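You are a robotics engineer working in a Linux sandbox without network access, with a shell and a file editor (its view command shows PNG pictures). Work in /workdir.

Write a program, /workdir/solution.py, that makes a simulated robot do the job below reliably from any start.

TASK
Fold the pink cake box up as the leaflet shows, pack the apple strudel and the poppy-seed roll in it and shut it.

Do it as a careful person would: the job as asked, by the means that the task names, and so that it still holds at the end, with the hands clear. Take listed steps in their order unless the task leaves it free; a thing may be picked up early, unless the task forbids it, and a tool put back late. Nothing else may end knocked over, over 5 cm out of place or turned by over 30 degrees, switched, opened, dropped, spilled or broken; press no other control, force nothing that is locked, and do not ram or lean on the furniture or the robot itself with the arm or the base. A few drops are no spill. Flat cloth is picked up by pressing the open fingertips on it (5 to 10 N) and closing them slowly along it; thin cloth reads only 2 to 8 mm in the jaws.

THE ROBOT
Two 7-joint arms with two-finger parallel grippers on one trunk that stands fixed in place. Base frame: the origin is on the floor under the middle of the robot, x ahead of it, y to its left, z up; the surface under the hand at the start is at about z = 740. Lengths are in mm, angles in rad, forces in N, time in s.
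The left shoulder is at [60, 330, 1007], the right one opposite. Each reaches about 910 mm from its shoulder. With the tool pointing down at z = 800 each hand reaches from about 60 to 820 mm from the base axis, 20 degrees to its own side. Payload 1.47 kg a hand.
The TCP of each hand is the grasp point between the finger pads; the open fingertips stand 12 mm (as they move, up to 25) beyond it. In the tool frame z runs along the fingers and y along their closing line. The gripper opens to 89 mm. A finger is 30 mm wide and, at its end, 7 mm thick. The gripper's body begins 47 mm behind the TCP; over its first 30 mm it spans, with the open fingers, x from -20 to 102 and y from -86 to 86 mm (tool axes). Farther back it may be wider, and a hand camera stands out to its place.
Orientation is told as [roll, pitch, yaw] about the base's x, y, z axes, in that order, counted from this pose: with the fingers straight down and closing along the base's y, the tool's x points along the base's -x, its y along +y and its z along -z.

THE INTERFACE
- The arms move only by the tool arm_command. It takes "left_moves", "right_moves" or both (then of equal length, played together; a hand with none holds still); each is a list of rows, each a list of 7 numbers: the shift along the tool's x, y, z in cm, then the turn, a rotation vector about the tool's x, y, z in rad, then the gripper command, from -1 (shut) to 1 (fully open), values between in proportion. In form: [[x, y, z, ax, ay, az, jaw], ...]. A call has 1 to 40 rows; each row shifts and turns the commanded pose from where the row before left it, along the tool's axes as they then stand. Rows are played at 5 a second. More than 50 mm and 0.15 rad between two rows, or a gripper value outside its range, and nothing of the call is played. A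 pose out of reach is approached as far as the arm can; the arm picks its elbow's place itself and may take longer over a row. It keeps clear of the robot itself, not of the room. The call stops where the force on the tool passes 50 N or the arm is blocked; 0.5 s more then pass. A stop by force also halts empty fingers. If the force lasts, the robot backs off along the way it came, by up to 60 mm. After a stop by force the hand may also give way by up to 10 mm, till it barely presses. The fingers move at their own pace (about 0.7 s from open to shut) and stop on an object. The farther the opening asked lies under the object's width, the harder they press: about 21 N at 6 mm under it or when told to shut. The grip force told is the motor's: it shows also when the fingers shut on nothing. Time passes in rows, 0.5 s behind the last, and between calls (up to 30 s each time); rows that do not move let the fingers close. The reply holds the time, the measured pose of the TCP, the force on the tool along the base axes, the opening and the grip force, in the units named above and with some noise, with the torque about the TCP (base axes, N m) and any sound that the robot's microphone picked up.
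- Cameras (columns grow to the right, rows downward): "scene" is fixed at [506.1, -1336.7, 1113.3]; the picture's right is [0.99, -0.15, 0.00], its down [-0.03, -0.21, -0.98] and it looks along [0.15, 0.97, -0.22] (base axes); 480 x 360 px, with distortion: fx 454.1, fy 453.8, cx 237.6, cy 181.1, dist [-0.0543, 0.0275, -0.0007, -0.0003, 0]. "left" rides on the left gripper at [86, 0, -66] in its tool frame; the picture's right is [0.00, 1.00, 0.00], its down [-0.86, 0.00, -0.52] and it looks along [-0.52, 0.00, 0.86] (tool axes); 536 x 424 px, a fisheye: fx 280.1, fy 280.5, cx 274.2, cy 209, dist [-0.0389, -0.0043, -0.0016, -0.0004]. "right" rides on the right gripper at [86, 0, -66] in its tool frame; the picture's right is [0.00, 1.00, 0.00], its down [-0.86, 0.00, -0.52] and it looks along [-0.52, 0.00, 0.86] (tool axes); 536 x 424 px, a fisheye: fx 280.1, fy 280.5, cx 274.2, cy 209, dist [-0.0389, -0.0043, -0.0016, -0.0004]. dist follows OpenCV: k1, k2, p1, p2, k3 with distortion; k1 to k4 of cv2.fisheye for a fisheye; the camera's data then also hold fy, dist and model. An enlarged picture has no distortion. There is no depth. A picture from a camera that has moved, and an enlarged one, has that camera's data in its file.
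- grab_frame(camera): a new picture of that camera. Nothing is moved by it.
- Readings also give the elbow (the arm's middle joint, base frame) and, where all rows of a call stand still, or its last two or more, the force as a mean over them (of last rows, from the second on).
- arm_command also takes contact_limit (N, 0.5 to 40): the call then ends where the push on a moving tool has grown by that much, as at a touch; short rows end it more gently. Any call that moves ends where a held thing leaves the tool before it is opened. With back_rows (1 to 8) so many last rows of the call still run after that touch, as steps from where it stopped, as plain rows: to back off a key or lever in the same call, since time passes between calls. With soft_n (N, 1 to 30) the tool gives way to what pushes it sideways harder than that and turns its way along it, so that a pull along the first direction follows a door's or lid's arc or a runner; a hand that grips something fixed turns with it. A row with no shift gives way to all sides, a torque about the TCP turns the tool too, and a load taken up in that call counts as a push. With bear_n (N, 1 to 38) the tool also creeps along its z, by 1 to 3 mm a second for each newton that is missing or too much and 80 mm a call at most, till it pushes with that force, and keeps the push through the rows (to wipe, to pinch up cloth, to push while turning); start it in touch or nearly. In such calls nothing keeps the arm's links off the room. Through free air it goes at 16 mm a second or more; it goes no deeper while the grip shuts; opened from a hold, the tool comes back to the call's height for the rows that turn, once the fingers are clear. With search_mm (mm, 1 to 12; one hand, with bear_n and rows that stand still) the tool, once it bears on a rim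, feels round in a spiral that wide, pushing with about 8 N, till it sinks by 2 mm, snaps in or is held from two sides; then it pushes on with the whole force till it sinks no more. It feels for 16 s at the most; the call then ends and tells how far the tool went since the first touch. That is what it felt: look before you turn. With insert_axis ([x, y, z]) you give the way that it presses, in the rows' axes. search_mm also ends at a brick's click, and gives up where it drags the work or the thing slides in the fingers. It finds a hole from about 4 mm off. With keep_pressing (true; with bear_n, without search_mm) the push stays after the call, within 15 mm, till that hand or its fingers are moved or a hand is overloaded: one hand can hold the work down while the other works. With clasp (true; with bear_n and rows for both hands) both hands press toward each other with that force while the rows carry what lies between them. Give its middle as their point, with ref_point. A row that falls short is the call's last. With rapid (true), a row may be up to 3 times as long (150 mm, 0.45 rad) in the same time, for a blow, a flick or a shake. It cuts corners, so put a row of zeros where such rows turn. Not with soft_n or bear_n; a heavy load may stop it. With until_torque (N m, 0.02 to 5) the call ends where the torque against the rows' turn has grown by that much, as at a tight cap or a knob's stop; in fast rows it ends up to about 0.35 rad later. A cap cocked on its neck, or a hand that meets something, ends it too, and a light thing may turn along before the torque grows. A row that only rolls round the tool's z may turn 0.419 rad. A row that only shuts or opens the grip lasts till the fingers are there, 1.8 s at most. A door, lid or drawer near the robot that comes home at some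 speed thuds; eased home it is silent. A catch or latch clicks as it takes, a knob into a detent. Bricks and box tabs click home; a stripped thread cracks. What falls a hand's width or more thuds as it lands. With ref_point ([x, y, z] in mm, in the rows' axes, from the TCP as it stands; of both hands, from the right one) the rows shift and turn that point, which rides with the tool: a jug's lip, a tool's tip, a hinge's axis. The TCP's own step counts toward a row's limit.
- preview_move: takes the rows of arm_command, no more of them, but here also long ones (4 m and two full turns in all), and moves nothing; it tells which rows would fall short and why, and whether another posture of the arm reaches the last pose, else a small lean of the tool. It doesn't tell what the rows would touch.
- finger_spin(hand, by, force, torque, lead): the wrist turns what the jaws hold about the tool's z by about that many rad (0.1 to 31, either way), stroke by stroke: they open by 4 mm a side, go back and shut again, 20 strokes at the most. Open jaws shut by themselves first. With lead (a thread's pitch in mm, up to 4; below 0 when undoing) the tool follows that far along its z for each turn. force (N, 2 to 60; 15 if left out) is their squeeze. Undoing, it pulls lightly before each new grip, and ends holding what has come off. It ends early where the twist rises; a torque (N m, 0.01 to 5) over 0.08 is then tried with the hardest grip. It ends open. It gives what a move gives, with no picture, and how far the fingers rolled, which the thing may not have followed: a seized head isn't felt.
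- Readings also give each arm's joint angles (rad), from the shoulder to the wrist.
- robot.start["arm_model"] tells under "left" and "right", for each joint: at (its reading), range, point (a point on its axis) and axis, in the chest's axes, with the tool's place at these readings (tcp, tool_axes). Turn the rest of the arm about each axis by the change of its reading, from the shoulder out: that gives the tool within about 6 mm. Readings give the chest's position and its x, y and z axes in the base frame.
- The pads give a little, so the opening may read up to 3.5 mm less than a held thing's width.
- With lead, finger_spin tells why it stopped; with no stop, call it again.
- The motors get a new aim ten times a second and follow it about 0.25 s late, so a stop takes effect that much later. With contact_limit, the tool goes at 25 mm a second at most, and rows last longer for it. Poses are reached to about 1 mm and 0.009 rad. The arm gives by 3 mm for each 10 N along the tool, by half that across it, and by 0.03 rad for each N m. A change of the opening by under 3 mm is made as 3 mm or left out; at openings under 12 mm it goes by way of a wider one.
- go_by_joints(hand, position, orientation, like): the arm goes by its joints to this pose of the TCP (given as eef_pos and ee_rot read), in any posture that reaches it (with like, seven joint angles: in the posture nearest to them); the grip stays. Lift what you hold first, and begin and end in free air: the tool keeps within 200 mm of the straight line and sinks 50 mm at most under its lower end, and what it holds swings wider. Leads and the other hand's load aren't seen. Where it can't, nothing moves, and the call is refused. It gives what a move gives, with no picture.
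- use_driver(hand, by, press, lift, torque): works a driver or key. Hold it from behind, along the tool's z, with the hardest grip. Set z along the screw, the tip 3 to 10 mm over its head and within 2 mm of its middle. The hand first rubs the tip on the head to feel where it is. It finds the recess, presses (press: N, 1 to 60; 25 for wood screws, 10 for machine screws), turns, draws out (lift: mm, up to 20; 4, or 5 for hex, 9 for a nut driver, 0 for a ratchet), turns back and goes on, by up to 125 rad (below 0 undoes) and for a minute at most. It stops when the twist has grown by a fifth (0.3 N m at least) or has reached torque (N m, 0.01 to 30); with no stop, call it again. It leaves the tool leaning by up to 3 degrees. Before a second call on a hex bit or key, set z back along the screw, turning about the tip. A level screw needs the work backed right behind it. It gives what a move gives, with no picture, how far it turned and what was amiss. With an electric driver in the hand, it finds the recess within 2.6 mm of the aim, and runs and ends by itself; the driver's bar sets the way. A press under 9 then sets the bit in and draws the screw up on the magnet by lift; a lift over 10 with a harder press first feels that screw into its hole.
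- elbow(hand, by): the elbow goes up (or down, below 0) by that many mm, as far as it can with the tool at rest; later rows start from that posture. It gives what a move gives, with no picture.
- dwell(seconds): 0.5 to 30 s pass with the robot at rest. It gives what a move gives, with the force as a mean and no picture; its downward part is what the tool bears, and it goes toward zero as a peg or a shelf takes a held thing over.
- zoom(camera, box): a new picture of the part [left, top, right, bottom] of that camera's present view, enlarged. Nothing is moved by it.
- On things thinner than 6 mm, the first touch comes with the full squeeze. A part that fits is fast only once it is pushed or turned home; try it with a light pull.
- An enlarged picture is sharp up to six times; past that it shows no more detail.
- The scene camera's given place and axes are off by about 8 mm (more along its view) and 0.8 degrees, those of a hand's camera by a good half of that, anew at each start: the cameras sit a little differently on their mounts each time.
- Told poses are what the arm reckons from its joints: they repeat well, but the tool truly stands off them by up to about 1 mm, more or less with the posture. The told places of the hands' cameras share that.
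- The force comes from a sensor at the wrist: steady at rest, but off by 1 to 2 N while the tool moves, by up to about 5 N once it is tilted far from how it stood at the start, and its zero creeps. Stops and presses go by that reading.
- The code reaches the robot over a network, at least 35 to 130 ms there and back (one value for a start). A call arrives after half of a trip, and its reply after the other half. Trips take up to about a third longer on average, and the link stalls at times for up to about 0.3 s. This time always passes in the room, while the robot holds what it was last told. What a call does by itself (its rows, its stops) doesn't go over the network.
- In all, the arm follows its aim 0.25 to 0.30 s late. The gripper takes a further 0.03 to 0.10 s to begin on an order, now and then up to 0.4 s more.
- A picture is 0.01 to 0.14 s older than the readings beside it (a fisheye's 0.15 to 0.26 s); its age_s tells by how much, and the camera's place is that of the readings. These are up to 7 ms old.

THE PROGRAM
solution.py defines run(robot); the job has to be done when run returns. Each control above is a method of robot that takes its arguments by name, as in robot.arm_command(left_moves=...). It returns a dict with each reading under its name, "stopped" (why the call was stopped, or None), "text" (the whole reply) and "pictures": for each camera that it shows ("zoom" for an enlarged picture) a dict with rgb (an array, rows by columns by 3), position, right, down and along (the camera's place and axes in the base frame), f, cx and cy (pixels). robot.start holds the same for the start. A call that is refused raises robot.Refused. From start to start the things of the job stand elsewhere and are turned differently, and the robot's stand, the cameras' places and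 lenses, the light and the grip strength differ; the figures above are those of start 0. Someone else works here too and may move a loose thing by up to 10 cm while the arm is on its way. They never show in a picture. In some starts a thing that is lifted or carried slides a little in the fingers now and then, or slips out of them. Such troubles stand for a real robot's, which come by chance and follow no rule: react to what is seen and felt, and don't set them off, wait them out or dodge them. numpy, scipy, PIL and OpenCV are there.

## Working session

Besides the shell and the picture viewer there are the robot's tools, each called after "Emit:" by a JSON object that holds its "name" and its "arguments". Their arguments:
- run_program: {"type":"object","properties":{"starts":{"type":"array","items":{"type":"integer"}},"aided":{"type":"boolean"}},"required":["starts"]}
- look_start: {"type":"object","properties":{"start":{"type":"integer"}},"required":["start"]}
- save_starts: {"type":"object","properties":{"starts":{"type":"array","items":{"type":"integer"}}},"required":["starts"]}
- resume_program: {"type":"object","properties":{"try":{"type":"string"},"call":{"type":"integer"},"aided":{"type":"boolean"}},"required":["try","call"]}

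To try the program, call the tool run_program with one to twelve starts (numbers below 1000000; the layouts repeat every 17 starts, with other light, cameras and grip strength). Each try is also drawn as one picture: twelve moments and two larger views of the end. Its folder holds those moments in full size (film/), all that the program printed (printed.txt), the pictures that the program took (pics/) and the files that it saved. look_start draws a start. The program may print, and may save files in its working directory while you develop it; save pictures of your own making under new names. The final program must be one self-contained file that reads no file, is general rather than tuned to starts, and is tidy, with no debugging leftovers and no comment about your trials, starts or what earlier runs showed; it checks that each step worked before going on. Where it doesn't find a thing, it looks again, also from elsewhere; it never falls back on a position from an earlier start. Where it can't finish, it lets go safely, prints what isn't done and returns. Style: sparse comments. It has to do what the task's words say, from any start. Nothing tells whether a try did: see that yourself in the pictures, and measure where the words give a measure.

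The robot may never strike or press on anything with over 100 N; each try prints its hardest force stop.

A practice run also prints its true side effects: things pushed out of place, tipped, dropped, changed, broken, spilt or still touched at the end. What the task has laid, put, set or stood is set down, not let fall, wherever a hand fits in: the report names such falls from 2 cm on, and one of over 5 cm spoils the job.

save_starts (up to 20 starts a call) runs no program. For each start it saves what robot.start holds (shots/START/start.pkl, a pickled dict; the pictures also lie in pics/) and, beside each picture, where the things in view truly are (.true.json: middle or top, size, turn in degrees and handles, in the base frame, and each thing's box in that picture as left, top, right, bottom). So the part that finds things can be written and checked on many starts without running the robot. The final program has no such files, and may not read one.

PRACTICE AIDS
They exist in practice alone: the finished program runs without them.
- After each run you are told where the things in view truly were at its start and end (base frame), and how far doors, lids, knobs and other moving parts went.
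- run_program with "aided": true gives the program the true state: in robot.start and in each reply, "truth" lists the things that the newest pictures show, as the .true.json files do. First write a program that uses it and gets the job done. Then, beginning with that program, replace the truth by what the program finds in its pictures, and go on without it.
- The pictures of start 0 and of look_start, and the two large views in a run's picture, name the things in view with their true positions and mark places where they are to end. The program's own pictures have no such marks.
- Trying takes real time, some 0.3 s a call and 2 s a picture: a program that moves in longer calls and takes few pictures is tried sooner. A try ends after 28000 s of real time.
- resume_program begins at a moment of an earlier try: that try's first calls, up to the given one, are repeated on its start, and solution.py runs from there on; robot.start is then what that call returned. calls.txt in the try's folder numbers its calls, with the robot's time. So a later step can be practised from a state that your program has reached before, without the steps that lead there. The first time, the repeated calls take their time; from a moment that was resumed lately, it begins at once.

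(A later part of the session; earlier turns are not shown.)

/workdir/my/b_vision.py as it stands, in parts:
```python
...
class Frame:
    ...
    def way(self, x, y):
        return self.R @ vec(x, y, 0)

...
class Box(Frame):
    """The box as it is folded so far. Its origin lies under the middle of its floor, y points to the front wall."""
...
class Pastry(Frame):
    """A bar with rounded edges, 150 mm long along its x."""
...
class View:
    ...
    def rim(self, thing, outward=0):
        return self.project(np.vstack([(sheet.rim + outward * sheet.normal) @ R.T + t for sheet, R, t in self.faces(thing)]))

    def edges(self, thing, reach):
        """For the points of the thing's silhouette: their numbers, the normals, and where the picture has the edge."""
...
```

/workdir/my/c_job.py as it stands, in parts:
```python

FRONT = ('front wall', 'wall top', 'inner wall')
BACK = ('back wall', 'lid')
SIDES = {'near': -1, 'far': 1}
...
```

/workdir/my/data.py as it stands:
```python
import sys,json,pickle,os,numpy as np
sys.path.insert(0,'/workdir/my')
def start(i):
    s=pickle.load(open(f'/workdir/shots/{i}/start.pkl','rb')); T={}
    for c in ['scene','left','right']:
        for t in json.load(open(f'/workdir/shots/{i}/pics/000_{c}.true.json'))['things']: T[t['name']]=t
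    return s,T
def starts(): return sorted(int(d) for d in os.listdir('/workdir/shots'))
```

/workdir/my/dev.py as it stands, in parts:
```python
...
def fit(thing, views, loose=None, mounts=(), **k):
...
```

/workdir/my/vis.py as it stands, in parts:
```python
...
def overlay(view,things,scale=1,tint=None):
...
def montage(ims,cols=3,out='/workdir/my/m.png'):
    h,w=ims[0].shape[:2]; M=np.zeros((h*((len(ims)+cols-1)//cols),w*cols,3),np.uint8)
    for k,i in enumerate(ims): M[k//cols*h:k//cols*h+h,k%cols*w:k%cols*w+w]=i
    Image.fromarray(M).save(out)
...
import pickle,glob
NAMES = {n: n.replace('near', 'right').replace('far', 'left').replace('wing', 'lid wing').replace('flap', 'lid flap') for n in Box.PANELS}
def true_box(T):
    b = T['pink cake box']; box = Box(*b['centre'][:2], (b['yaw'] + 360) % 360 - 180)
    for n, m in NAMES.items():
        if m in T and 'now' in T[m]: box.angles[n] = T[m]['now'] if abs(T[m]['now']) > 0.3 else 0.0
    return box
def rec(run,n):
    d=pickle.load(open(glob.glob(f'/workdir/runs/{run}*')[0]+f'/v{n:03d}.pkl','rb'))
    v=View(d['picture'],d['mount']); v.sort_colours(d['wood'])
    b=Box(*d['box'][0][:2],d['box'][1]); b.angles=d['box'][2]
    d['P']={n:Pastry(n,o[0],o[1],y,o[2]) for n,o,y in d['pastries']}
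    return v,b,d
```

```bash
cd /workdir; sed -n '28,200p' runs/055_start0/printed.txt | head -52 | cut -c1-170; echo; grep -v "hold\|ear p\|pried" runs/055_start15/printed.txt | head -50| cut -c1-150; cat runs/046_start8/printed.txt runs/047_start8/printed.txt | cut -c1-140 | head -40
```

```text
252 hold p=[  0.2 -53.6  30.4] e=[ 6.8 -0.8 14.3] F=[-1.4 -1.5 24.3] w=0.0 Lbear=86 |530 -200 -1
    v19 pink  share=0.91 doubt=0.7 err=[-1.5  1.1 -0.8]
259 ear p=[-66.4  66.1  46. ] e=[ 0.4  0.5 -0.4] F=[0.4 0.  0.2] w=0.0 Rfear=162 Rside=84 |530 -200 -1
267 ear p=[63.  68.2 46.2] e=[-0.3  0.4  0.2] F=[-1.  -0.2  0.1] w=0.0 Rfear=87 Lfear=160 Lside=85 |530 -200 -1
    v20 pink  share=1.02 doubt=0.7 err=[ 0.5  1.5 -0.4] 
294 hold p=[  0.3 -53.9  30.5] e=[ 6.9 -1.1 14.3] F=[-1.4 -2.  24.3] w=0.0 Lfear=82 |530 -200 -1
    v21 pink  share=0.81 doubt=1.0 err=[-0.9  1.8 -0.1]
301 pried p=[  6.1 174.   70. ] e=[3.1 6.5 1.6] F=[-1.   9.6  7.1] w=0.0 5.5 innerwall=22 walltop=36 |530 -201 -1
306 front up p=[  5.7  66.7 103.4] e=[0.2 0.7 1. ] F=[0.5 1.1 2.8] w=0.0 Rfear=93 innerwall=18 fwall=90 Lfear=92 |530 -201 -1
308 open p=[ 5.7 82.7 88. ] e=[-0.2 -1.5  2.4] F=[-0.8 -0.   3.5] w=43.5 Rfear=96 walltop=59 Lfear=95 |530 -201 -1
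314 down p=[ 4.9 90.5 34.8] e=[-1.2  0.3 -1.7] F=[-2.1 -1.4 -0.2] w=12.7 Rfear=90 Rside=90 innerwall=106 walltop=70 Lfear=90 Lside=90 |530 -200 -1
  SOUND heard: click, click
317 pinched p=[ 6.  91.5 31.3] e=[ 4.9 -6.5 23.7] F=[-6.6  3.  27.5] w=9.7 innerwall=100 walltop=81 |530 -200 -2
321 seated p=[ 5.9 88.2 77.4] e=[ 3.9 -7.8 23.9] F=[-3.4  0.8 29. ] w=0.0 innerwall=87 walltop=92 |530 -200 -2
    v22 pink  share=0.97 doubt=1.0 err=[1.3 1.3 0.4] far front ear=84/90
342 dragged p=[ -0.5 128.   27.7] e=[ 1.9 -0.3  4.2] F=[-0.3 -4.   8.1] w=0.0  |530 -139 -1
    v23 pink  share=0.98 doubt=0.9 err=[ 1.2  1.2 -0.1] far front ear=84/90
360 dragged p=[ 1.9 69.3 27.5] e=[ 1.9 -0.4  3.9] F=[-0.4 -3.2  7.8] w=0.0  |529 -127 -1
    v24 pink  share=0.99 doubt=0.9 err=[1.  0.7 0.1] far front ear=84/90
383 hold p=[  39.9 -225.7   30.6] e=[11.7 -1.6 17.7] F=[ 6.2 -1.2 24.5] w=0.0  |529 -127 -1
    v25 pink  share=0.99 doubt=1.1 err=[ 0.3 -0.5 -0.1]
390 pried p=[-109.9 -200.5   60.4] e=[-11.9  -4.2   6.3] F=[-13.2   0.3   8.9] w=0.0 3.4 Rlidwing=54 |531 -127 -1
400 over p=[ -57.9 -202.6   43.6] e=[-0.2 -2.3  3.8] F=[-0.1 -5.6  2.1] w=0.0 Rlidwing=157 |531 -127 -1
    v26 pink  share=0.98 doubt=1.0 err=[ 0.5  1.2 -0.1] far front ear=84/90
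425 hold p=[ -28.2 -187.1   30.8] e=[-0.2 -8.4 25.6] F=[-6.3 -1.3 22.7] w=0.0 Rlidwing=91 |531 -127 -1
    v27 pink  share=1.05 doubt=0.8 err=[ 1.4  0.3 -0. ]
432 pried p=[ 104.9 -200.9   60.2] e=[ 9.9 -1.1 11. ] F=[12.4 -1.8  9.9] w=0.0 4.2 Llidwing=58 |531 -127 -1
443 over p=[  53.  -251.    39.5] e=[0.5 0.2 0.5] F=[ 0.  -0.7  0.5] w=0.0 Llidwing=26 |531 -128 -1
    v28 pink  share=0.98 doubt=1.0 err=[ 1.4  1.1 -0.3] far front ear=84/90
467 hold p=[ -27.7 -187.1   30.9] e=[ 0.3 -8.3 25.7] F=[-6.2 -0.3 22.5] w=0.0  |532 -127 -1
    v29 pink  share=1.05 doubt=0.8 err=[ 1.4  1.3 -0.1]
474 pried p=[ 100.2 -201.3   51.4] e=[ 3.2 -1.3  2.4] F=[ 4.7 -2.4  1.4] w=0.0 8.0 Llidwing=87 |532 -128 -1
Once more: the fingers lost the panel's edge
    v30 pink  share=0.99 doubt=1.0 err=[ 0.7  1.2 -0.3] far front ear=84/90
499 hold p=[ -27.8 -186.6   30.8] e=[ 0.1 -7.9 25.6] F=[-6.4  0.3 22.2] w=0.0 Llidwing=43 |532 -127 -1
    v31 pink  share=0.96 doubt=0.8 err=[ 1.3  0.9 -0.4]
510 over p=[  55.7 -251.    36.4] e=[0.2 0.5 2.8] F=[ 0.3 -0.7  4.5] w=0.0 Llidwing=168 |532 -127 -1
    v32 pink  share=0.95 doubt=1.1 err=[ 0.6  1.6 -0.1] far front ear=84/90 far wing=107/98
537 hold p=[ -28.2 -187.8   30.6] e=[ 8.4 -2.6 27.3] F=[ 0.2  5.5 25.2] w=0.0 Llidwing=98 |532 -127 -1
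    v33 pink  share=1.10 doubt=1.1 err=[ 1.  -0.8 -0.2]
544 pried p=[ -18.  -349.3   60.7] e=[ 2.1 -8.7  8.1] F=[ -1.1 -12.7  11.9] w=0.0 3.8 lidflap=58 |532 -127 -1
554 over p=[ -19.6 -294.3   34.6] e=[ 1.3 -0.6  6.4] F=[-1.9 -2.3 10.5] w=0.0 lidflap=172 |532 -127 -1
    v34 pink  share=0.95 doubt=1.1 err=[ 0.6  1.3 -0.2] far front ear=84/90 far wing=107/98
579 hold p=[-17.4  37.   30.6] e=[ 6.1 -2.2 17.4] F=[-2.2  4.1 22.4] w=0.0 lidflap=101 |532 -128 -1
    v35 pink  share=0.70 doubt=1.2 err=[ 1.3  1.9 -0.2]
586 pried p=[  -0.6 -246.4  186.7] e=[ 1.5 -2.1  4.8] F=[ 0.3 -5.9  6.8] w=0.0 1.3 lid=62 |532 -128 -1
594 lid up p=[  -0.3 -184.5   50.4] e=[-0.3 -0.9  0.1] F=[-0.4 -4.4  1.3] w=0.0 bwall=8 lid=65 |532 -128 -1
598 wall up p=[  -0.2 -112.8   98.4] e=[-0.2 -0.7  2.6] F=[-0.7 -3.9  3.1] w=0.0 Rbear=97 Rlidwing=89 bwall=69 lid=58 Lbear=92 |532 -128 -1
    v36 pink  share=0.97 doubt=1.1 err=[ 1.1  1.9 -0.2] far front ear=84/90
    v37 pink  share=0.99 doubt=1.2 err=[ 1.   2.4 -0.3] far front ear=84/90
    v38 poppy share=0.85 doubt=2.6 err=[0.3 1.7 0. ] -1
    v38 poppy share=0.80 doubt=2.4 err=[  2.2  -1.8 -14. ] -1

    v2 apple share=0.69 doubt=3.6 err=[-15.9   0.2   0. ] -2
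    v2 poppy share=0.84 doubt=1.9 err=[0.3 7.9 0. ] -1
    v5 pink  share=0.97 doubt=1.2 err=[-0.7  1.2 -0.1] mount=[ 0.6  2.9  4.5 -0.1  0.   0. ]
39 dragged p=[-81.1 100.6  27.8] e=[3.7 1.5 6.6] F=[3.4 1.1 7.5] w=0.0  |578 -230 -4
    v6 pink  share=0.95 doubt=0.7 err=[-1.4  1.9 -0.5]
58 dragged p=[-16.  121.7  27.7] e=[3.9 1.9 6. ] F=[3.1 1.2 7.3] w=0.0  |566 -234 -3
    v7 pink  share=0.95 doubt=0.7 err=[-0.8  1.8  0. ]
75 dragged p=[  20.2 -280.2   27.6] e=[ 0.3 -0.4  3.5] F=[-3.7  0.5  7.4] w=0.0  |571 -236 -1
    v8 pink  share=0.88 doubt=0.7 err=[-0.6  1.6 -0.7]
    v11 pink  share=0.97 doubt=1.1 err=[ 0.5  0.3 -0.8] mount=[ 8.  -0.7  3.4 -0.1 -0.1  0.2]
    v12 pink  share=0.95 doubt=0.7 err=[-0.   1.6 -0.8]
edge 460.0 goal [ 565.  -235.2  740. ] 104.1
    v13 pink  share=1.00 doubt=1.1 err=[ 0.2  2.2 -0.8]
139 over p=[-53.5 -41.2  45. ] e=[0.7 1.  4.4] F=[-1.8  2.1  9.2] w=0.0 Rside=158 Rbear=-69 Rfear=-69 |572 -237 -1
    v14 pink  share=0.97 doubt=0.7 err=[-1.1  2.5 -0.2] 
    v15 pink  share=0.97 doubt=1.1 err=[ 0.   3.8 -0.1]
180 over p=[ 51.2 -41.4  43.1] e=[ 7.9 -0.7 12.2] F=[ 7.9  0.5 11.8] w=0.0 Lside=160 Lbear=-76 Lfear=-76 |572 -237 -1
    v16 pink  share=1.02 doubt=0.7 err=[-0.3  2.2 -0.4] 
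    v17 pink  share=1.01 doubt=0.8 err=[ 0.8  2.  -0.7]
    v18 pink  share=0.99 doubt=0.7 err=[-0.9  1.7 -0.3] near back ear=81/86
    v19 pink  share=0.98 doubt=0.7 err=[-2.7  0.3 -0.6]
    v20 pink  share=0.99 doubt=0.7 err=[-1.   1.5 -0.3] 
    v21 pink  share=0.82 doubt=0.9 err=[-1.8  2.3 -0. ]
302 front up p=[  5.7  66.3 104.1] e=[ 0.8 -0.2  1.7] F=[1.  0.8 2.8] w=0.0 Rfear=92 fwall=90 walltop=38 innerwall=18 Lfear=92 |572 -237 -1
305 open p=[ 5.3 82.  89.4] e=[-0.1 -2.4  4. ] F=[ 1.5 -1.1  4.4] w=44.1 Rfear=94 walltop=60 Lfear=94 |572 -237 -1
310 down p=[ 5.2 86.5 37.7] e=[-0.3 -4.   1.1] F=[ 3.7 -5.8  0.6] w=19.9 Rside=90 Rfear=90 walltop=81 innerwall=85 Lside=90 Lfear=90 |572 -237 -1
313 pinched p=[ 5.7 90.7 32. ] e=[ 5.8 -7.2 26.8] F=[-2.8  1.9 30.4] w=9.4 walltop=75 innerwall=105 |572 -237 -1
  SOUND heard: click, click
317 seated p=[ 5.9 88.7 79. ] e=[ 5.  -6.9 27.5] F=[-1.8  1.1 28.5] w=0.0 walltop=92 innerwall=87 |572 -237 -1
    v22 pink  share=1.01 doubt=1.0 err=[-0.6  1.9 -0.3] far front ear=84/90
339 dragged p=[ -6.2 155.5  27.6] e=[ 1.3 -0.3  4.5] F=[-1.2 -3.9  9.4] w=0.0  |569 -152 0
    v23 pink  share=1.03 doubt=0.9 err=[-0.4  0.7 -0.4] far front ear=84/90
357 dragged p=[ 0.6 73.  27.9] e=[ 2.5 -1.3  4.7] F=[ 0.3 -3.2  8.1] w=0.0  |567 -134 0
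    v24 pink  share=0.98 doubt=0.9 err=[-0.7  1.1  0. ] far front ear=84/90
    v25 pink  share=0.94 doubt=1.2 err=[-0.5 -1.5  0.2]
397 over p=[ -57.4 -202.4   44.7] e=[-0.3 -2.9  5.2] F=[ 0.3 -1.7  3.7] w=0.0 Rlidwing=156 |569 -134 0
    v26 pink  share=1.01 doubt=0.9 err=[-0.9  1.5 -0.3] far front ear=84/90
    v27 pink  share=0.68 doubt=1.2 err=[0.2 2.1 0.1]
437 over p=[  55.7 -250.4   42.5] e=[1.9 0.8 3.8] F=[0.9 0.5 4. ] w=0.0 Llidwing=158 |570 -135 0
    v28 pink  share=0.99 doubt=1.0 err=[-1.4  1.3 -0.5] far front ear=84/90
    v29 pink  share=1.00 doubt=1.2 err=[ 0.4 -0.5 -0.2]
478 over p=[ -18.6 -295.4   34.6] e=[ 2.1 -0.7  7. ] F=[-1.9 -1.5 10.8] w=0.0 lidflap=172 |570 -135 0
    v30 pink  share=0.99 doubt=1.1 err=[-1.1  1.4 -0.4] far front ear=84/90
    v31 pink  share=1.00 doubt=1.2 err=[ 1.   1.6 -0.2]
518 lid up p=[  -0.6 -185.3   50.5] e=[-0.6 -1.7  0.2] F=[-0.3 -3.4  0.8] w=0.0 bwall=8 lid=64 |570 -135 0
522 wall up p=[  -0.5 -111.8   97.3] e=[-0.5  0.3  1.5] F=[ 0.2 -1.1  2.4] w=0.0 Rbear=88 bwall=71 lid=58 Lbear=88 |570 -135 0
    v32 pink  share=1.01 doubt=1.1 err=[-1.   0.7 -0.3] far front ear=84/90 far back ear=81/85
    v33 pink  share=1.00 doubt=1.1 err=[-1.2  1.9 -0.2] far front ear=84/90 far back ear=81/85
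    v34 poppy share=0.90 doubt=2.1 err=[-1.8  0.1  0. ] -1
    v34 poppy share=0.80 doubt=2.1 err=[  1.8   1.4 -14. ] -1
{'name': 'apple strudel', 'centre': [598.0, 17.0, 769.0], 'size': [52.0, 150.0, 30.0], 'yaw': 93.0, 'tilt': 0, 'foot_top_z': [754.0, 784.0]}
54 54.0 0.0 [-0.1  0.4 -0.2]
51 51.6 0.5 [-0.2  0.2 -0.2]
lifted 51.3 0.0 [ 0.1  0.2 -0.1] [-0.03, 0.01, -0.01]
{'name': 'apple strudel', 'centre': [597.0, 17.0, 769.0], 'size': [52.0, 150.0, 30.0], 'yaw': 93.0, 'tilt': 0, 'foot_top_z': [754.0, 784.0]}
down 51.3 0.0 [-0.1  0.5  0.2]
323 placed  walltop=94 lidflap=101 innerwall=85 fwall=89 Rside=90 lid=28 Lfear=90 Lside=90 Rlidwing=88 Llidwing=88 Rbear=88 Lbear=85 bwall=3
{'name': 'apple strudel', 'centre': [597.0, 17.0, 769.0], 'size': [52.0, 150.0, 30.0], 'yaw': 93.0, 'tilt': 0, 'foot_top_z': [754.0, 784.0]}
{'name': 'poppy-seed roll', 'centre': [594.0, 101.0, 769.0], 'size': [52.0, 150.0, 30.0], 'yaw': 93.0, 'tilt': 0, 'foot_top_z': [754.0, 784.
53 53.2 0.1 [ 0.   0.3 -0.3]
  STOP stopped in row 2 (left hand): the held thing left the tool; the commanded pose is now the measured one
50 50.0 1.4 [-0.4  0.3 -0.1]
lifted 49.7 0.0 [-0.1  0.4 -0.2] [-0.05, -0.01, -0.01]
{'name': 'poppy-seed roll', 'centre': [601.0, 102.0, 769.0], 'size': [52.0, 150.0, 30.0], 'yaw': 96.0, 'tilt': 0, 'foot_top_z': [754.0, 784.
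down 49.7 0.0 [-0.1  0.3  0. ]
345 placed   |524 -157 0
{'name': 'poppy-seed roll', 'centre': [601.0, 102.0, 769.0], 'size': [52.0, 150.0, 30.0], 'yaw': 96.0, 'tilt': 0, 'foot_top_z': [754.0, 784.
54 54.0 0.0 [-0.2  0.5  0. ]
51 51.6 0.6 [-0.1  0.2  0. ]
  STOP stopped in row 2 (left hand): the held thing left the tool; the commanded pose is now the measured one
48 48.3 0.6 [ 0.   0.  -0.9]
45 46.4 2.3 [0.1 0.2 0.4]
  STOP stopped in row 5 (left hand): the held thing left the tool; the commanded pose is now the measured one
lifted 45.9 2.2 [-0.3  0.3 -0.3] [-0.04, -0.04, -0.01]
{'name': 'apple strudel', 'centre': [597.0, 18.0, 854.0], 'size': [52.0, 150.0, 30.0], 'yaw': 93.0, 'tilt': 0, 'foot_top_z': [839.0, 869.0]}
down 45.9 2.4 [0.3 0.4 2.3]
327 placed  walltop=94 lidflap=101 innerwall=85 fwall=89 Rside=90 lid=28 Lside=90 Rlidwing=88 Llidwing=88 Rbear=88 Lbear=85 bwall=30 |524 -1
{'name': 'apple strudel', 'centre': [525.0, -199.0, 758.0], 'size': [52.0, 150.0, 30.0], 'yaw': 90.0, 'tilt': 0, 'foot_top_z': [743.0, 773.0
53 53.2 0.0 [-0.1  0.2  0.3]
47 48.1 2.0 [-0.7  0.7  2.5]
lifted 47.5 1.7 [ 0.1  0.3 -2. ] [-0.03, 0.03, 0.0]
{'name': 'poppy-seed roll', 'centre': [594.0, 101.0, 857.0], 'size': [52.0, 150.0, 30.0], 'yaw': 93.0, 'tilt': 0, 'foot_top_z': [842.0, 872.
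down 48.1 1.4 [-0.7  0.3  0. ]
344 placed  Lfear=90 |524 -157 0
{'name': 'poppy-seed roll', 'centre': [524.0, -125.0, 758.0], 'size': [52.0, 150.0, 30.0], 'yaw': 90.0, 'tilt': 0, 'foot_top_z': [743.0, 773
```

View /workdir/runs/055_start0/film.png

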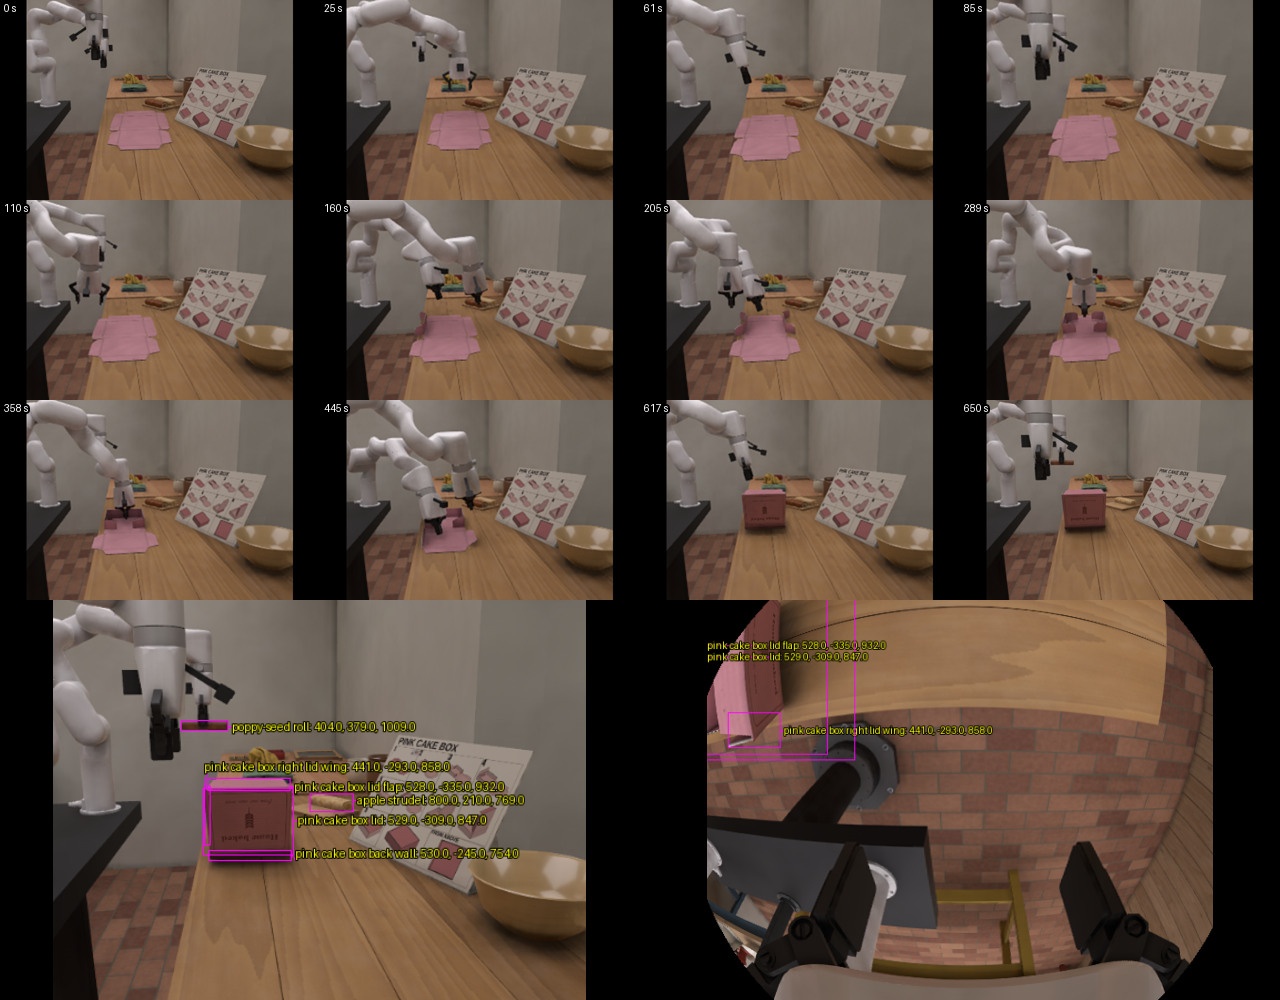

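```bash
cd /workdir/my && cat > t3.py <<'EOF'
from vis import *
from collections import defaultdict
acc=defaultdict(list)
def precise(T):
    b=true_box(T); A=[];B=[]
    for n,y in (('front wall',96.5),('wall top',144.5),('inner wall',151.5),('back wall',-96.5),('lid',-144.5),('lid flap',-327.5)):
        if n in T: A.append((0,y)); B.append(T[n]['pivot'][:2])
    A.append((0,0)); B.append(T['pink cake box']['centre'][:2]); A=np.array(A); B=np.array(B)
    d=((A[:,1]-A[:,1].mean())[:,None]*(B-B.mean(0))).sum(0); b.yaw=np.degrees(np.arctan2(-d[0],d[1])); b.origin=np.r_[B.mean(0),740]-b.way(0,A[:,1].mean())
    return b
for run in ('055_start0','055_start15'):
  for n in range(6,13):
    v,b,d=rec(run,n)
    if d['hand']=='left': v.mount[:]=rec(run,19)[0].mount
    t=precise(d['truth'])
    fit(b,[v]); print(run,n,d['hand'],b.origin-t.origin,round(b.yaw-t.yaw,2))
    f,nn,e,_=v.edges(t,5); rim=v.rim(t); per=((v.rim(t,1)-rim)[f]*nn).sum(1); off=((e-rim[f])*nn).sum(1)/per
    names=np.concatenate([[k]*len(s.rim) for k,s in Box.SHEETS.items()]); N=np.vstack([s.normal for s in Box.SHEETS.values()])
    for i,o in zip(f,off): acc[(names[i],round(N[i,0],1)+0,round(N[i,1],1)+0)].append(o)
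for k,o in acc.items():
    if len(o)>12: print(k[0],k[1],k[2],len(o),np.median(o).round(1),np.std(o).round(1))
ims=[]
for run,ns in (('055_start0',(37,38,39)),('055_start15',(22,34,35))):
    for n in ns:
        v,b,d=rec(run,n); t=d['truth']['poppy-seed roll']; P=Pastry('poppy-seed roll',*t['centre'][:2],t['yaw']+90,754)
        ims.append(overlay(v,[P] if d['hand']=='left' else [true_box(d['truth'])]))
montage(ims)
EOF
python3 t3.py
```

```text
055_start0 6 right [-1.2 -8.   0. ] 0.18
055_start0 7 right [-0.9 -1.   0. ] -1.68
055_start0 8 right [-1.1 -2.   0. ] -2.03
055_start0 9 left [0.9 1.8 0. ] -0.26
055_start0 10 left [0.8 2.  0. ] -0.32
055_start0 11 left [0.9 1.5 0. ] -0.44
055_start0 12 right [0.9 1.6 0. ] -0.06
055_start15 6 right [-2.9  0.1  0. ] -1.78
055_start15 7 right [-2.9 -0.4  0. ] -2.16
055_start15 8 right [-0.9  2.   0. ] -0.24
055_start15 9 left [0.3 0.8 0. ] -0.32
055_start15 10 left [0.1 0.7 0. ] -0.24
055_start15 11 left [ 0.1 -0.1  0. ] -0.48
055_start15 12 right [-0.4  2.   0. ] -0.34
inner wall 1.0 0.1 84 0.6 1.7
inner wall 0.0 1.0 345 1.6 2.8
inner wall -1.0 0.1 84 -3.0 1.5
flap 1.0 -0.3 83 -2.2 4.8
flap 0.0 -1.0 323 -0.9 3.1
flap -1.0 -0.3 66 1.5 2.9
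near side -1.0 0.0 252 0.0 1.8
near front ear -1.0 0.0 72 -1.3 1.0
near front ear -0.9 0.4 32 -0.4 1.4
near front ear 0.0 1.0 60 3.1 3.1
near back ear -1.0 0.0 70 0.0 2.7
near back ear -0.9 -0.5 42 0.7 2.3
near wing -0.7 0.7 13 2.2 3.1
near wing -0.8 0.6 13 2.3 3.1
near wing -0.9 0.4 35 2.3 3.0
near wing -1.0 0.0 165 2.0 2.3
near wing -0.4 -0.9 82 1.5 3.3
far side 1.0 0.0 518 0.0 1.5
far front ear 1.0 0.0 97 0.4 1.1
far front ear 0.9 0.4 36 0.5 1.5
far front ear 0.0 1.0 60 0.3 3.0
far back ear 1.0 0.0 70 -1.6 2.4
far back ear 0.9 -0.5 42 -0.8 2.0
far back ear 0.0 -1.0 65 1.2 2.7
far wing 0.7 0.7 13 -0.4 3.5
far wing 0.8 0.6 13 -0.6 3.5
far wing 0.9 0.4 38 -0.8 3.6
far wing 1.0 0.0 247 -1.0 4.3
far wing 0.4 -0.9 84 -0.3 3.5
near back ear 0.0 -1.0 62 -0.5 0.8
```

View /workdir/my/m.png

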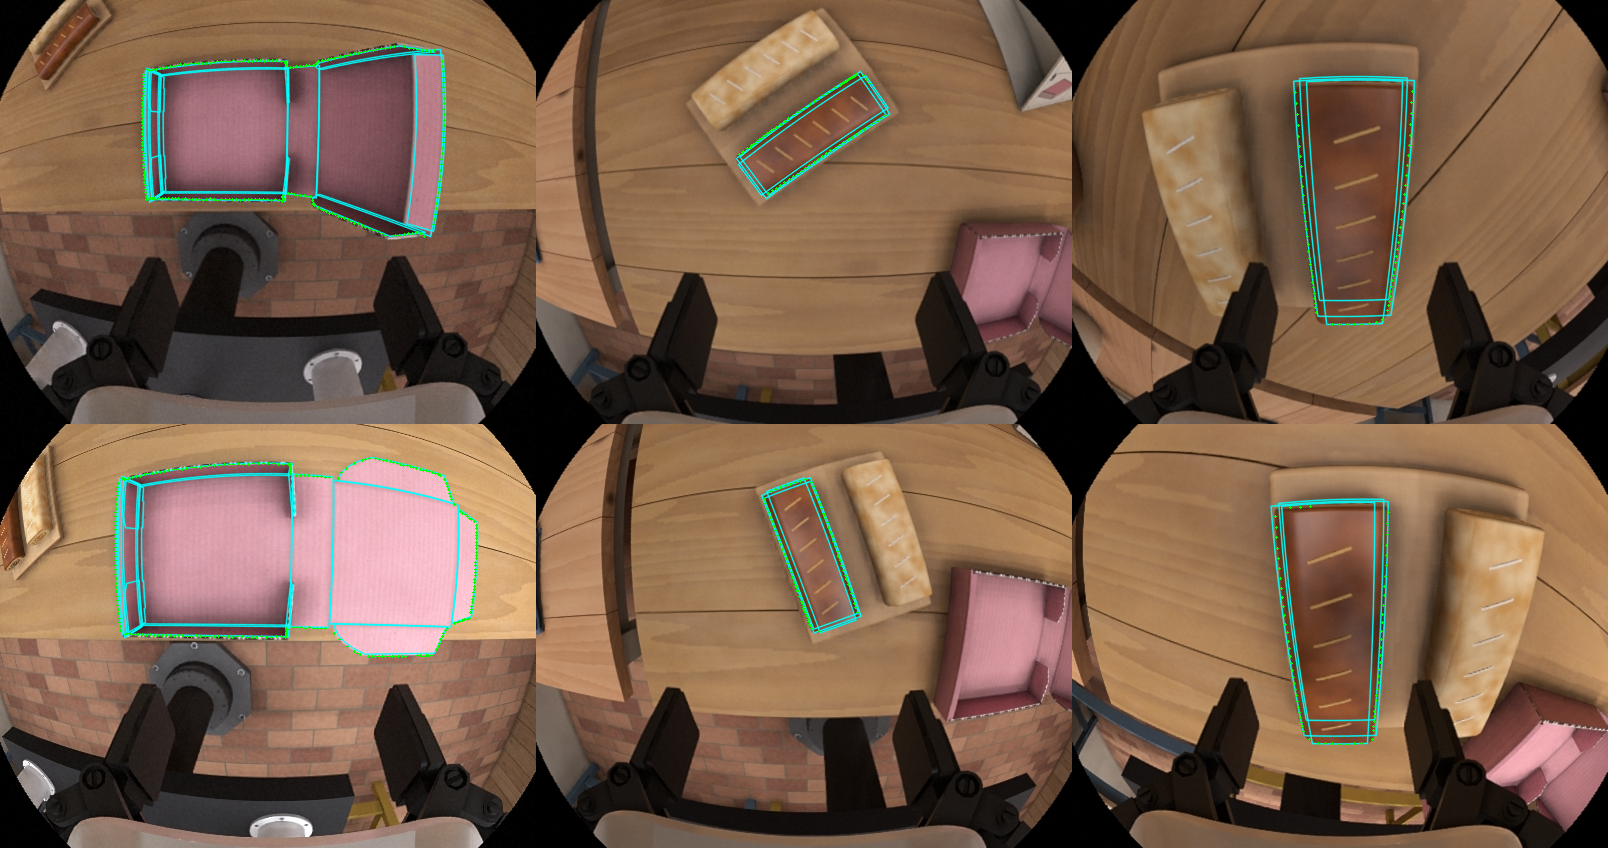

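```bash
cd /workdir; wc -l my/*.py; cat my/a_motion.py
```

```text
   203 my/a_motion.py
   297 my/b_vision.py
   571 my/c_job.py
   164 my/c_job_old.py
   294 my/c_job_v2.py
    22 my/cam.py
     8 my/data.py
    90 my/dev.py
     8 my/full.py
    18 my/geo.py
    35 my/kin.py
    27 my/lay.py
   140 my/lib0.py
   140 my/lib0_old.py
    13 my/mont.py
    29 my/r1.py
     8 my/state.py
    18 my/t1.py
    26 my/t2.py
    27 my/t3.py
    34 my/vis.py
  2172 total
from functools import partial

import cv2
import numpy as np
from scipy import ndimage
from scipy.optimize import least_squares
from scipy.spatial.transform import Rotation as Rot

X, Y, Z = np.eye(3)
DOWN = np.diag([-1.0, 1.0, -1.0])
HANDS = ('left', 'right')
OTHER = {'left': 'right', 'right': 'left'}
JOINT_GIVE = np.array([0.2, 0.7, 2.0, 1.0, 5.7, 3.6, 0.0]) * 1e-6


class Upset(Exception):
    """A step went wrong and is to be begun again."""


class Failed(Exception):
    """The job cannot be finished."""


def vec(*v):
    return np.array(v, float)


def unit(v):
    return v / np.linalg.norm(v)


def sin(deg):
    return np.sin(np.radians(deg))


def cos(deg):
    return np.cos(np.radians(deg))


def turn(axis, deg):
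    return Rot.from_rotvec(np.radians(deg) * unit(axis)).as_matrix()


def upright(camera_side):
    """Tool axes with the fingers down and the camera on the given side."""
    x = unit(camera_side * vec(1, 1, 0))
    return np.array([x, np.cross(-Z, x), -Z]).T


def leaning(R, toward, deg):
    return turn(np.cross(Z, toward), deg) @ R


def raised(pose, by):
    return pose[0] + by * Z, pose[1], pose[2]


def tip_length(width):
    """How far the fingertips stand beyond the TCP at this opening."""
    return np.sqrt(55.0 ** 2 - (width / 2 - 9) ** 2) - 29.9


def tip_corner(R, way):
    """From the TCP to that corner of the shut fingers' end which leads along the way."""
    return R @ (vec(15, 7, 0) * np.clip(R.T @ way * 20, -1, 1) + vec(0, 0, tip_length(0)))


class Arm:
    """Kinematics of one arm, to ask for postures that are far from the joints' ends."""

    def __init__(self, model, chest):
        self.zero = np.array(model['at'])
        self.points = np.array(model['point']) + chest
        self.axes = np.array([unit(np.array(a, float)) for a in model['axis']])
        self.tcp = np.array(model['tcp']) + chest
        self.tool = Rot.from_matrix(np.array(model['tool_axes']).T).as_matrix()
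        self.shoulder = self.points[0]

    def forward(self, q):
        R, t, points, axes = np.eye(3), np.zeros(3), [], []
        for point, axis, angle in zip(self.points, self.axes, q - self.zero):
            points.append(R @ point + t)
            axes.append(R @ axis)
            E = cv2.Rodrigues(axis * angle)[0]
            t, R = t + R @ (point - E @ point), R @ E
        return R @ self.tcp + t, R @ self.tool, np.array(points), np.array(axes)

    def posture(self, p, R):
        wrist = p - 247 * R[:, 2] - self.shoulder
        heading, sign = np.arctan2(wrist[1], wrist[0]), np.sign(self.axes[0, 2])
        roll = (heading - np.arctan2(R[1, 0], R[0, 0]) + np.pi) % (2 * np.pi) - np.pi
        q = vec(sign * heading, 0.3, 0, 1.5, 0, 1.2, sign * roll)
        for i in range(50):
            at, tool, points, axes = self.forward(q)
            error = np.r_[(p - at) / 300, cv2.Rodrigues(R @ tool.T)[0].ravel()]
            J = np.vstack([np.cross(axes, at - points).T / 300, axes.T])
            inverse = J.T @ np.linalg.inv(J @ J.T + 1e-4 * np.eye(6))
            step = inverse @ error
            if i < 38:
                step -= (np.eye(7) - inverse @ J) @ (q * vec(0, 0, 0.4, 0, 0.2, 0, 0))
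            q += step * min(1, 0.4 / (np.abs(step).max() + 1e-9))
        return q


class Motion:
    """Moves the hands through poses (position, tool axes, opening) given in the base frame."""

    def __init__(self, robot):
        self.robot, self.now = robot, robot.start
        chest = np.array(robot.start['chest position'], float)
        self.arm = {h: Arm(robot.start['arm_model'][h], chest) for h in HANDS}
        self.aim = {h: (*self.pose(h), min(self.width(h), 89)) for h in HANDS}
        self.last, self.parked = 'left', set()

    def note(self, reply):
        if 'left_eef_pos' in reply:
            self.now = reply
        return reply

    def pose(self, hand):
        R = Rot.from_euler('xyz', self.now[hand + '_ee_rot']).as_matrix() @ DOWN
        return np.array(self.now[hand + '_eef_pos'], float), R

    def width(self, hand):
        return self.now[hand + '_gripper_width']

    def force(self, hand):
        return np.array(self.now[hand + '_ft_force'], float)

    def sync(self, hand):
        self.aim[hand] = (*self.pose(hand), self.aim[hand][2])

    def against(self, hand, pose, force):
        """What to ask for, so that the arm stands at the pose while the force bears on the fingertips."""
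        p, R, opening = pose
        at, _, points, axes = self.arm[hand].forward(np.array(self.now[hand + '_joint angles']))
        J = np.vstack([np.cross(axes, at - points).T, axes.T])
        give = J @ (JOINT_GIVE * (J.T @ np.r_[force, np.cross(24 * R[:, 2], force)]))
        shift = give[:3] + 0.06 * force + 0.3 * R[:, 2] * (R[:, 2] @ force)
        return p - shift, Rot.from_rotvec(-give[3:]).as_matrix() @ R, opening

    def go(self, hand, *poses, step=40, **options):
        """Runs straight through the poses."""
        p, R, width = self.aim[hand]
        rows = []
        for target, tool, opening in poses:
            spin = Rot.from_matrix(R.T @ tool).as_rotvec()
            n = int(np.ceil(max(np.linalg.norm(target - p) / step, np.linalg.norm(spin) / 0.13, 1e-9)))
            for i in range(1, n + 1):
                jaw = np.clip((width + (opening - width) * i / n) / 44.5 - 1, -1, 1)
                rows.append([float(v) for v in (*(R.T @ (target - p) / n / 10), *(spin / n), jaw)])
                R = R @ Rot.from_rotvec(spin / n).as_matrix()
            p, R, width = target, tool, opening
        self.aim[hand], self.last = (p, R, width), hand
        self.parked.discard(hand)
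        for i in range(0, len(rows), 40):
            reply = self.note(self.robot.arm_command(**{hand + '_moves': rows[i:i + 40]}, **options))
            if reply['stopped'] or 'approached as far as' in reply['text']:
                self.sync(hand)
                if reply['stopped'] or np.linalg.norm(self.aim[hand][0] - p) > 12:
                    raise Upset(reply['stopped'] or f'the {hand} hand fell short of a pose')

    def shift(self, hand, by, **options):
        p, R, opening = self.aim[hand]
        self.go(hand, (p + by, R, opening), **options)

    def jaws(self, hand, opening):
        p, R, _ = self.aim[hand]
        self.go(hand, *[(p, R, opening)] * 2)

    def travel(self, hand, pose):
        """Goes through free air to the pose, in a fresh posture."""
        p, R, opening = pose
        self.parked.discard(hand)
        try:
            self.note(self.robot.go_by_joints(hand=hand, position=p.tolist(), like=self.arm[hand].posture(p, R).tolist(),
                                              orientation=Rot.from_matrix(R @ DOWN).as_euler('xyz').tolist()))
        except self.robot.Refused as refusal:
            raise Upset(str(refusal))
        if self.now['stopped']:
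            self.sync(hand)
            raise Upset(self.now['stopped'])
        self.aim[hand] = p, R, self.aim[hand][2]
        if abs(opening - self.aim[hand][2]) > 1:
            self.jaws(hand, opening)

    def park(self, hand):
        if hand not in self.parked:
            self.travel(hand, (vec(400, 380 if hand == 'left' else -540, 1030), upright(X), self.aim[hand][2]))
            self.parked.add(hand)

    def lean_needed(self, hand, point, upright_reach=680):
        """The way to the shoulder, and by how much the tool must lean that way to reach the point."""
        way = (self.arm[hand].shoulder - point) * vec(1, 1, 0)
        return unit(way), float(np.degrees(np.arcsin(np.clip((np.linalg.norm(way) - upright_reach) / 271, 0, 0.82))))

    def lean_along(self, hand, point, way, least=0):
        """By how much the tool must lean along the way to reach the point."""
        offset = (point - self.arm[hand].shoulder) * vec(1, 1, 0)
        return next((a for a in range(least, 40) if np.linalg.norm(offset + 271 * sin(a) * way) < 660), 40)

    def wait(self, seconds):
        self.note(self.robot.dwell(seconds=seconds))
```

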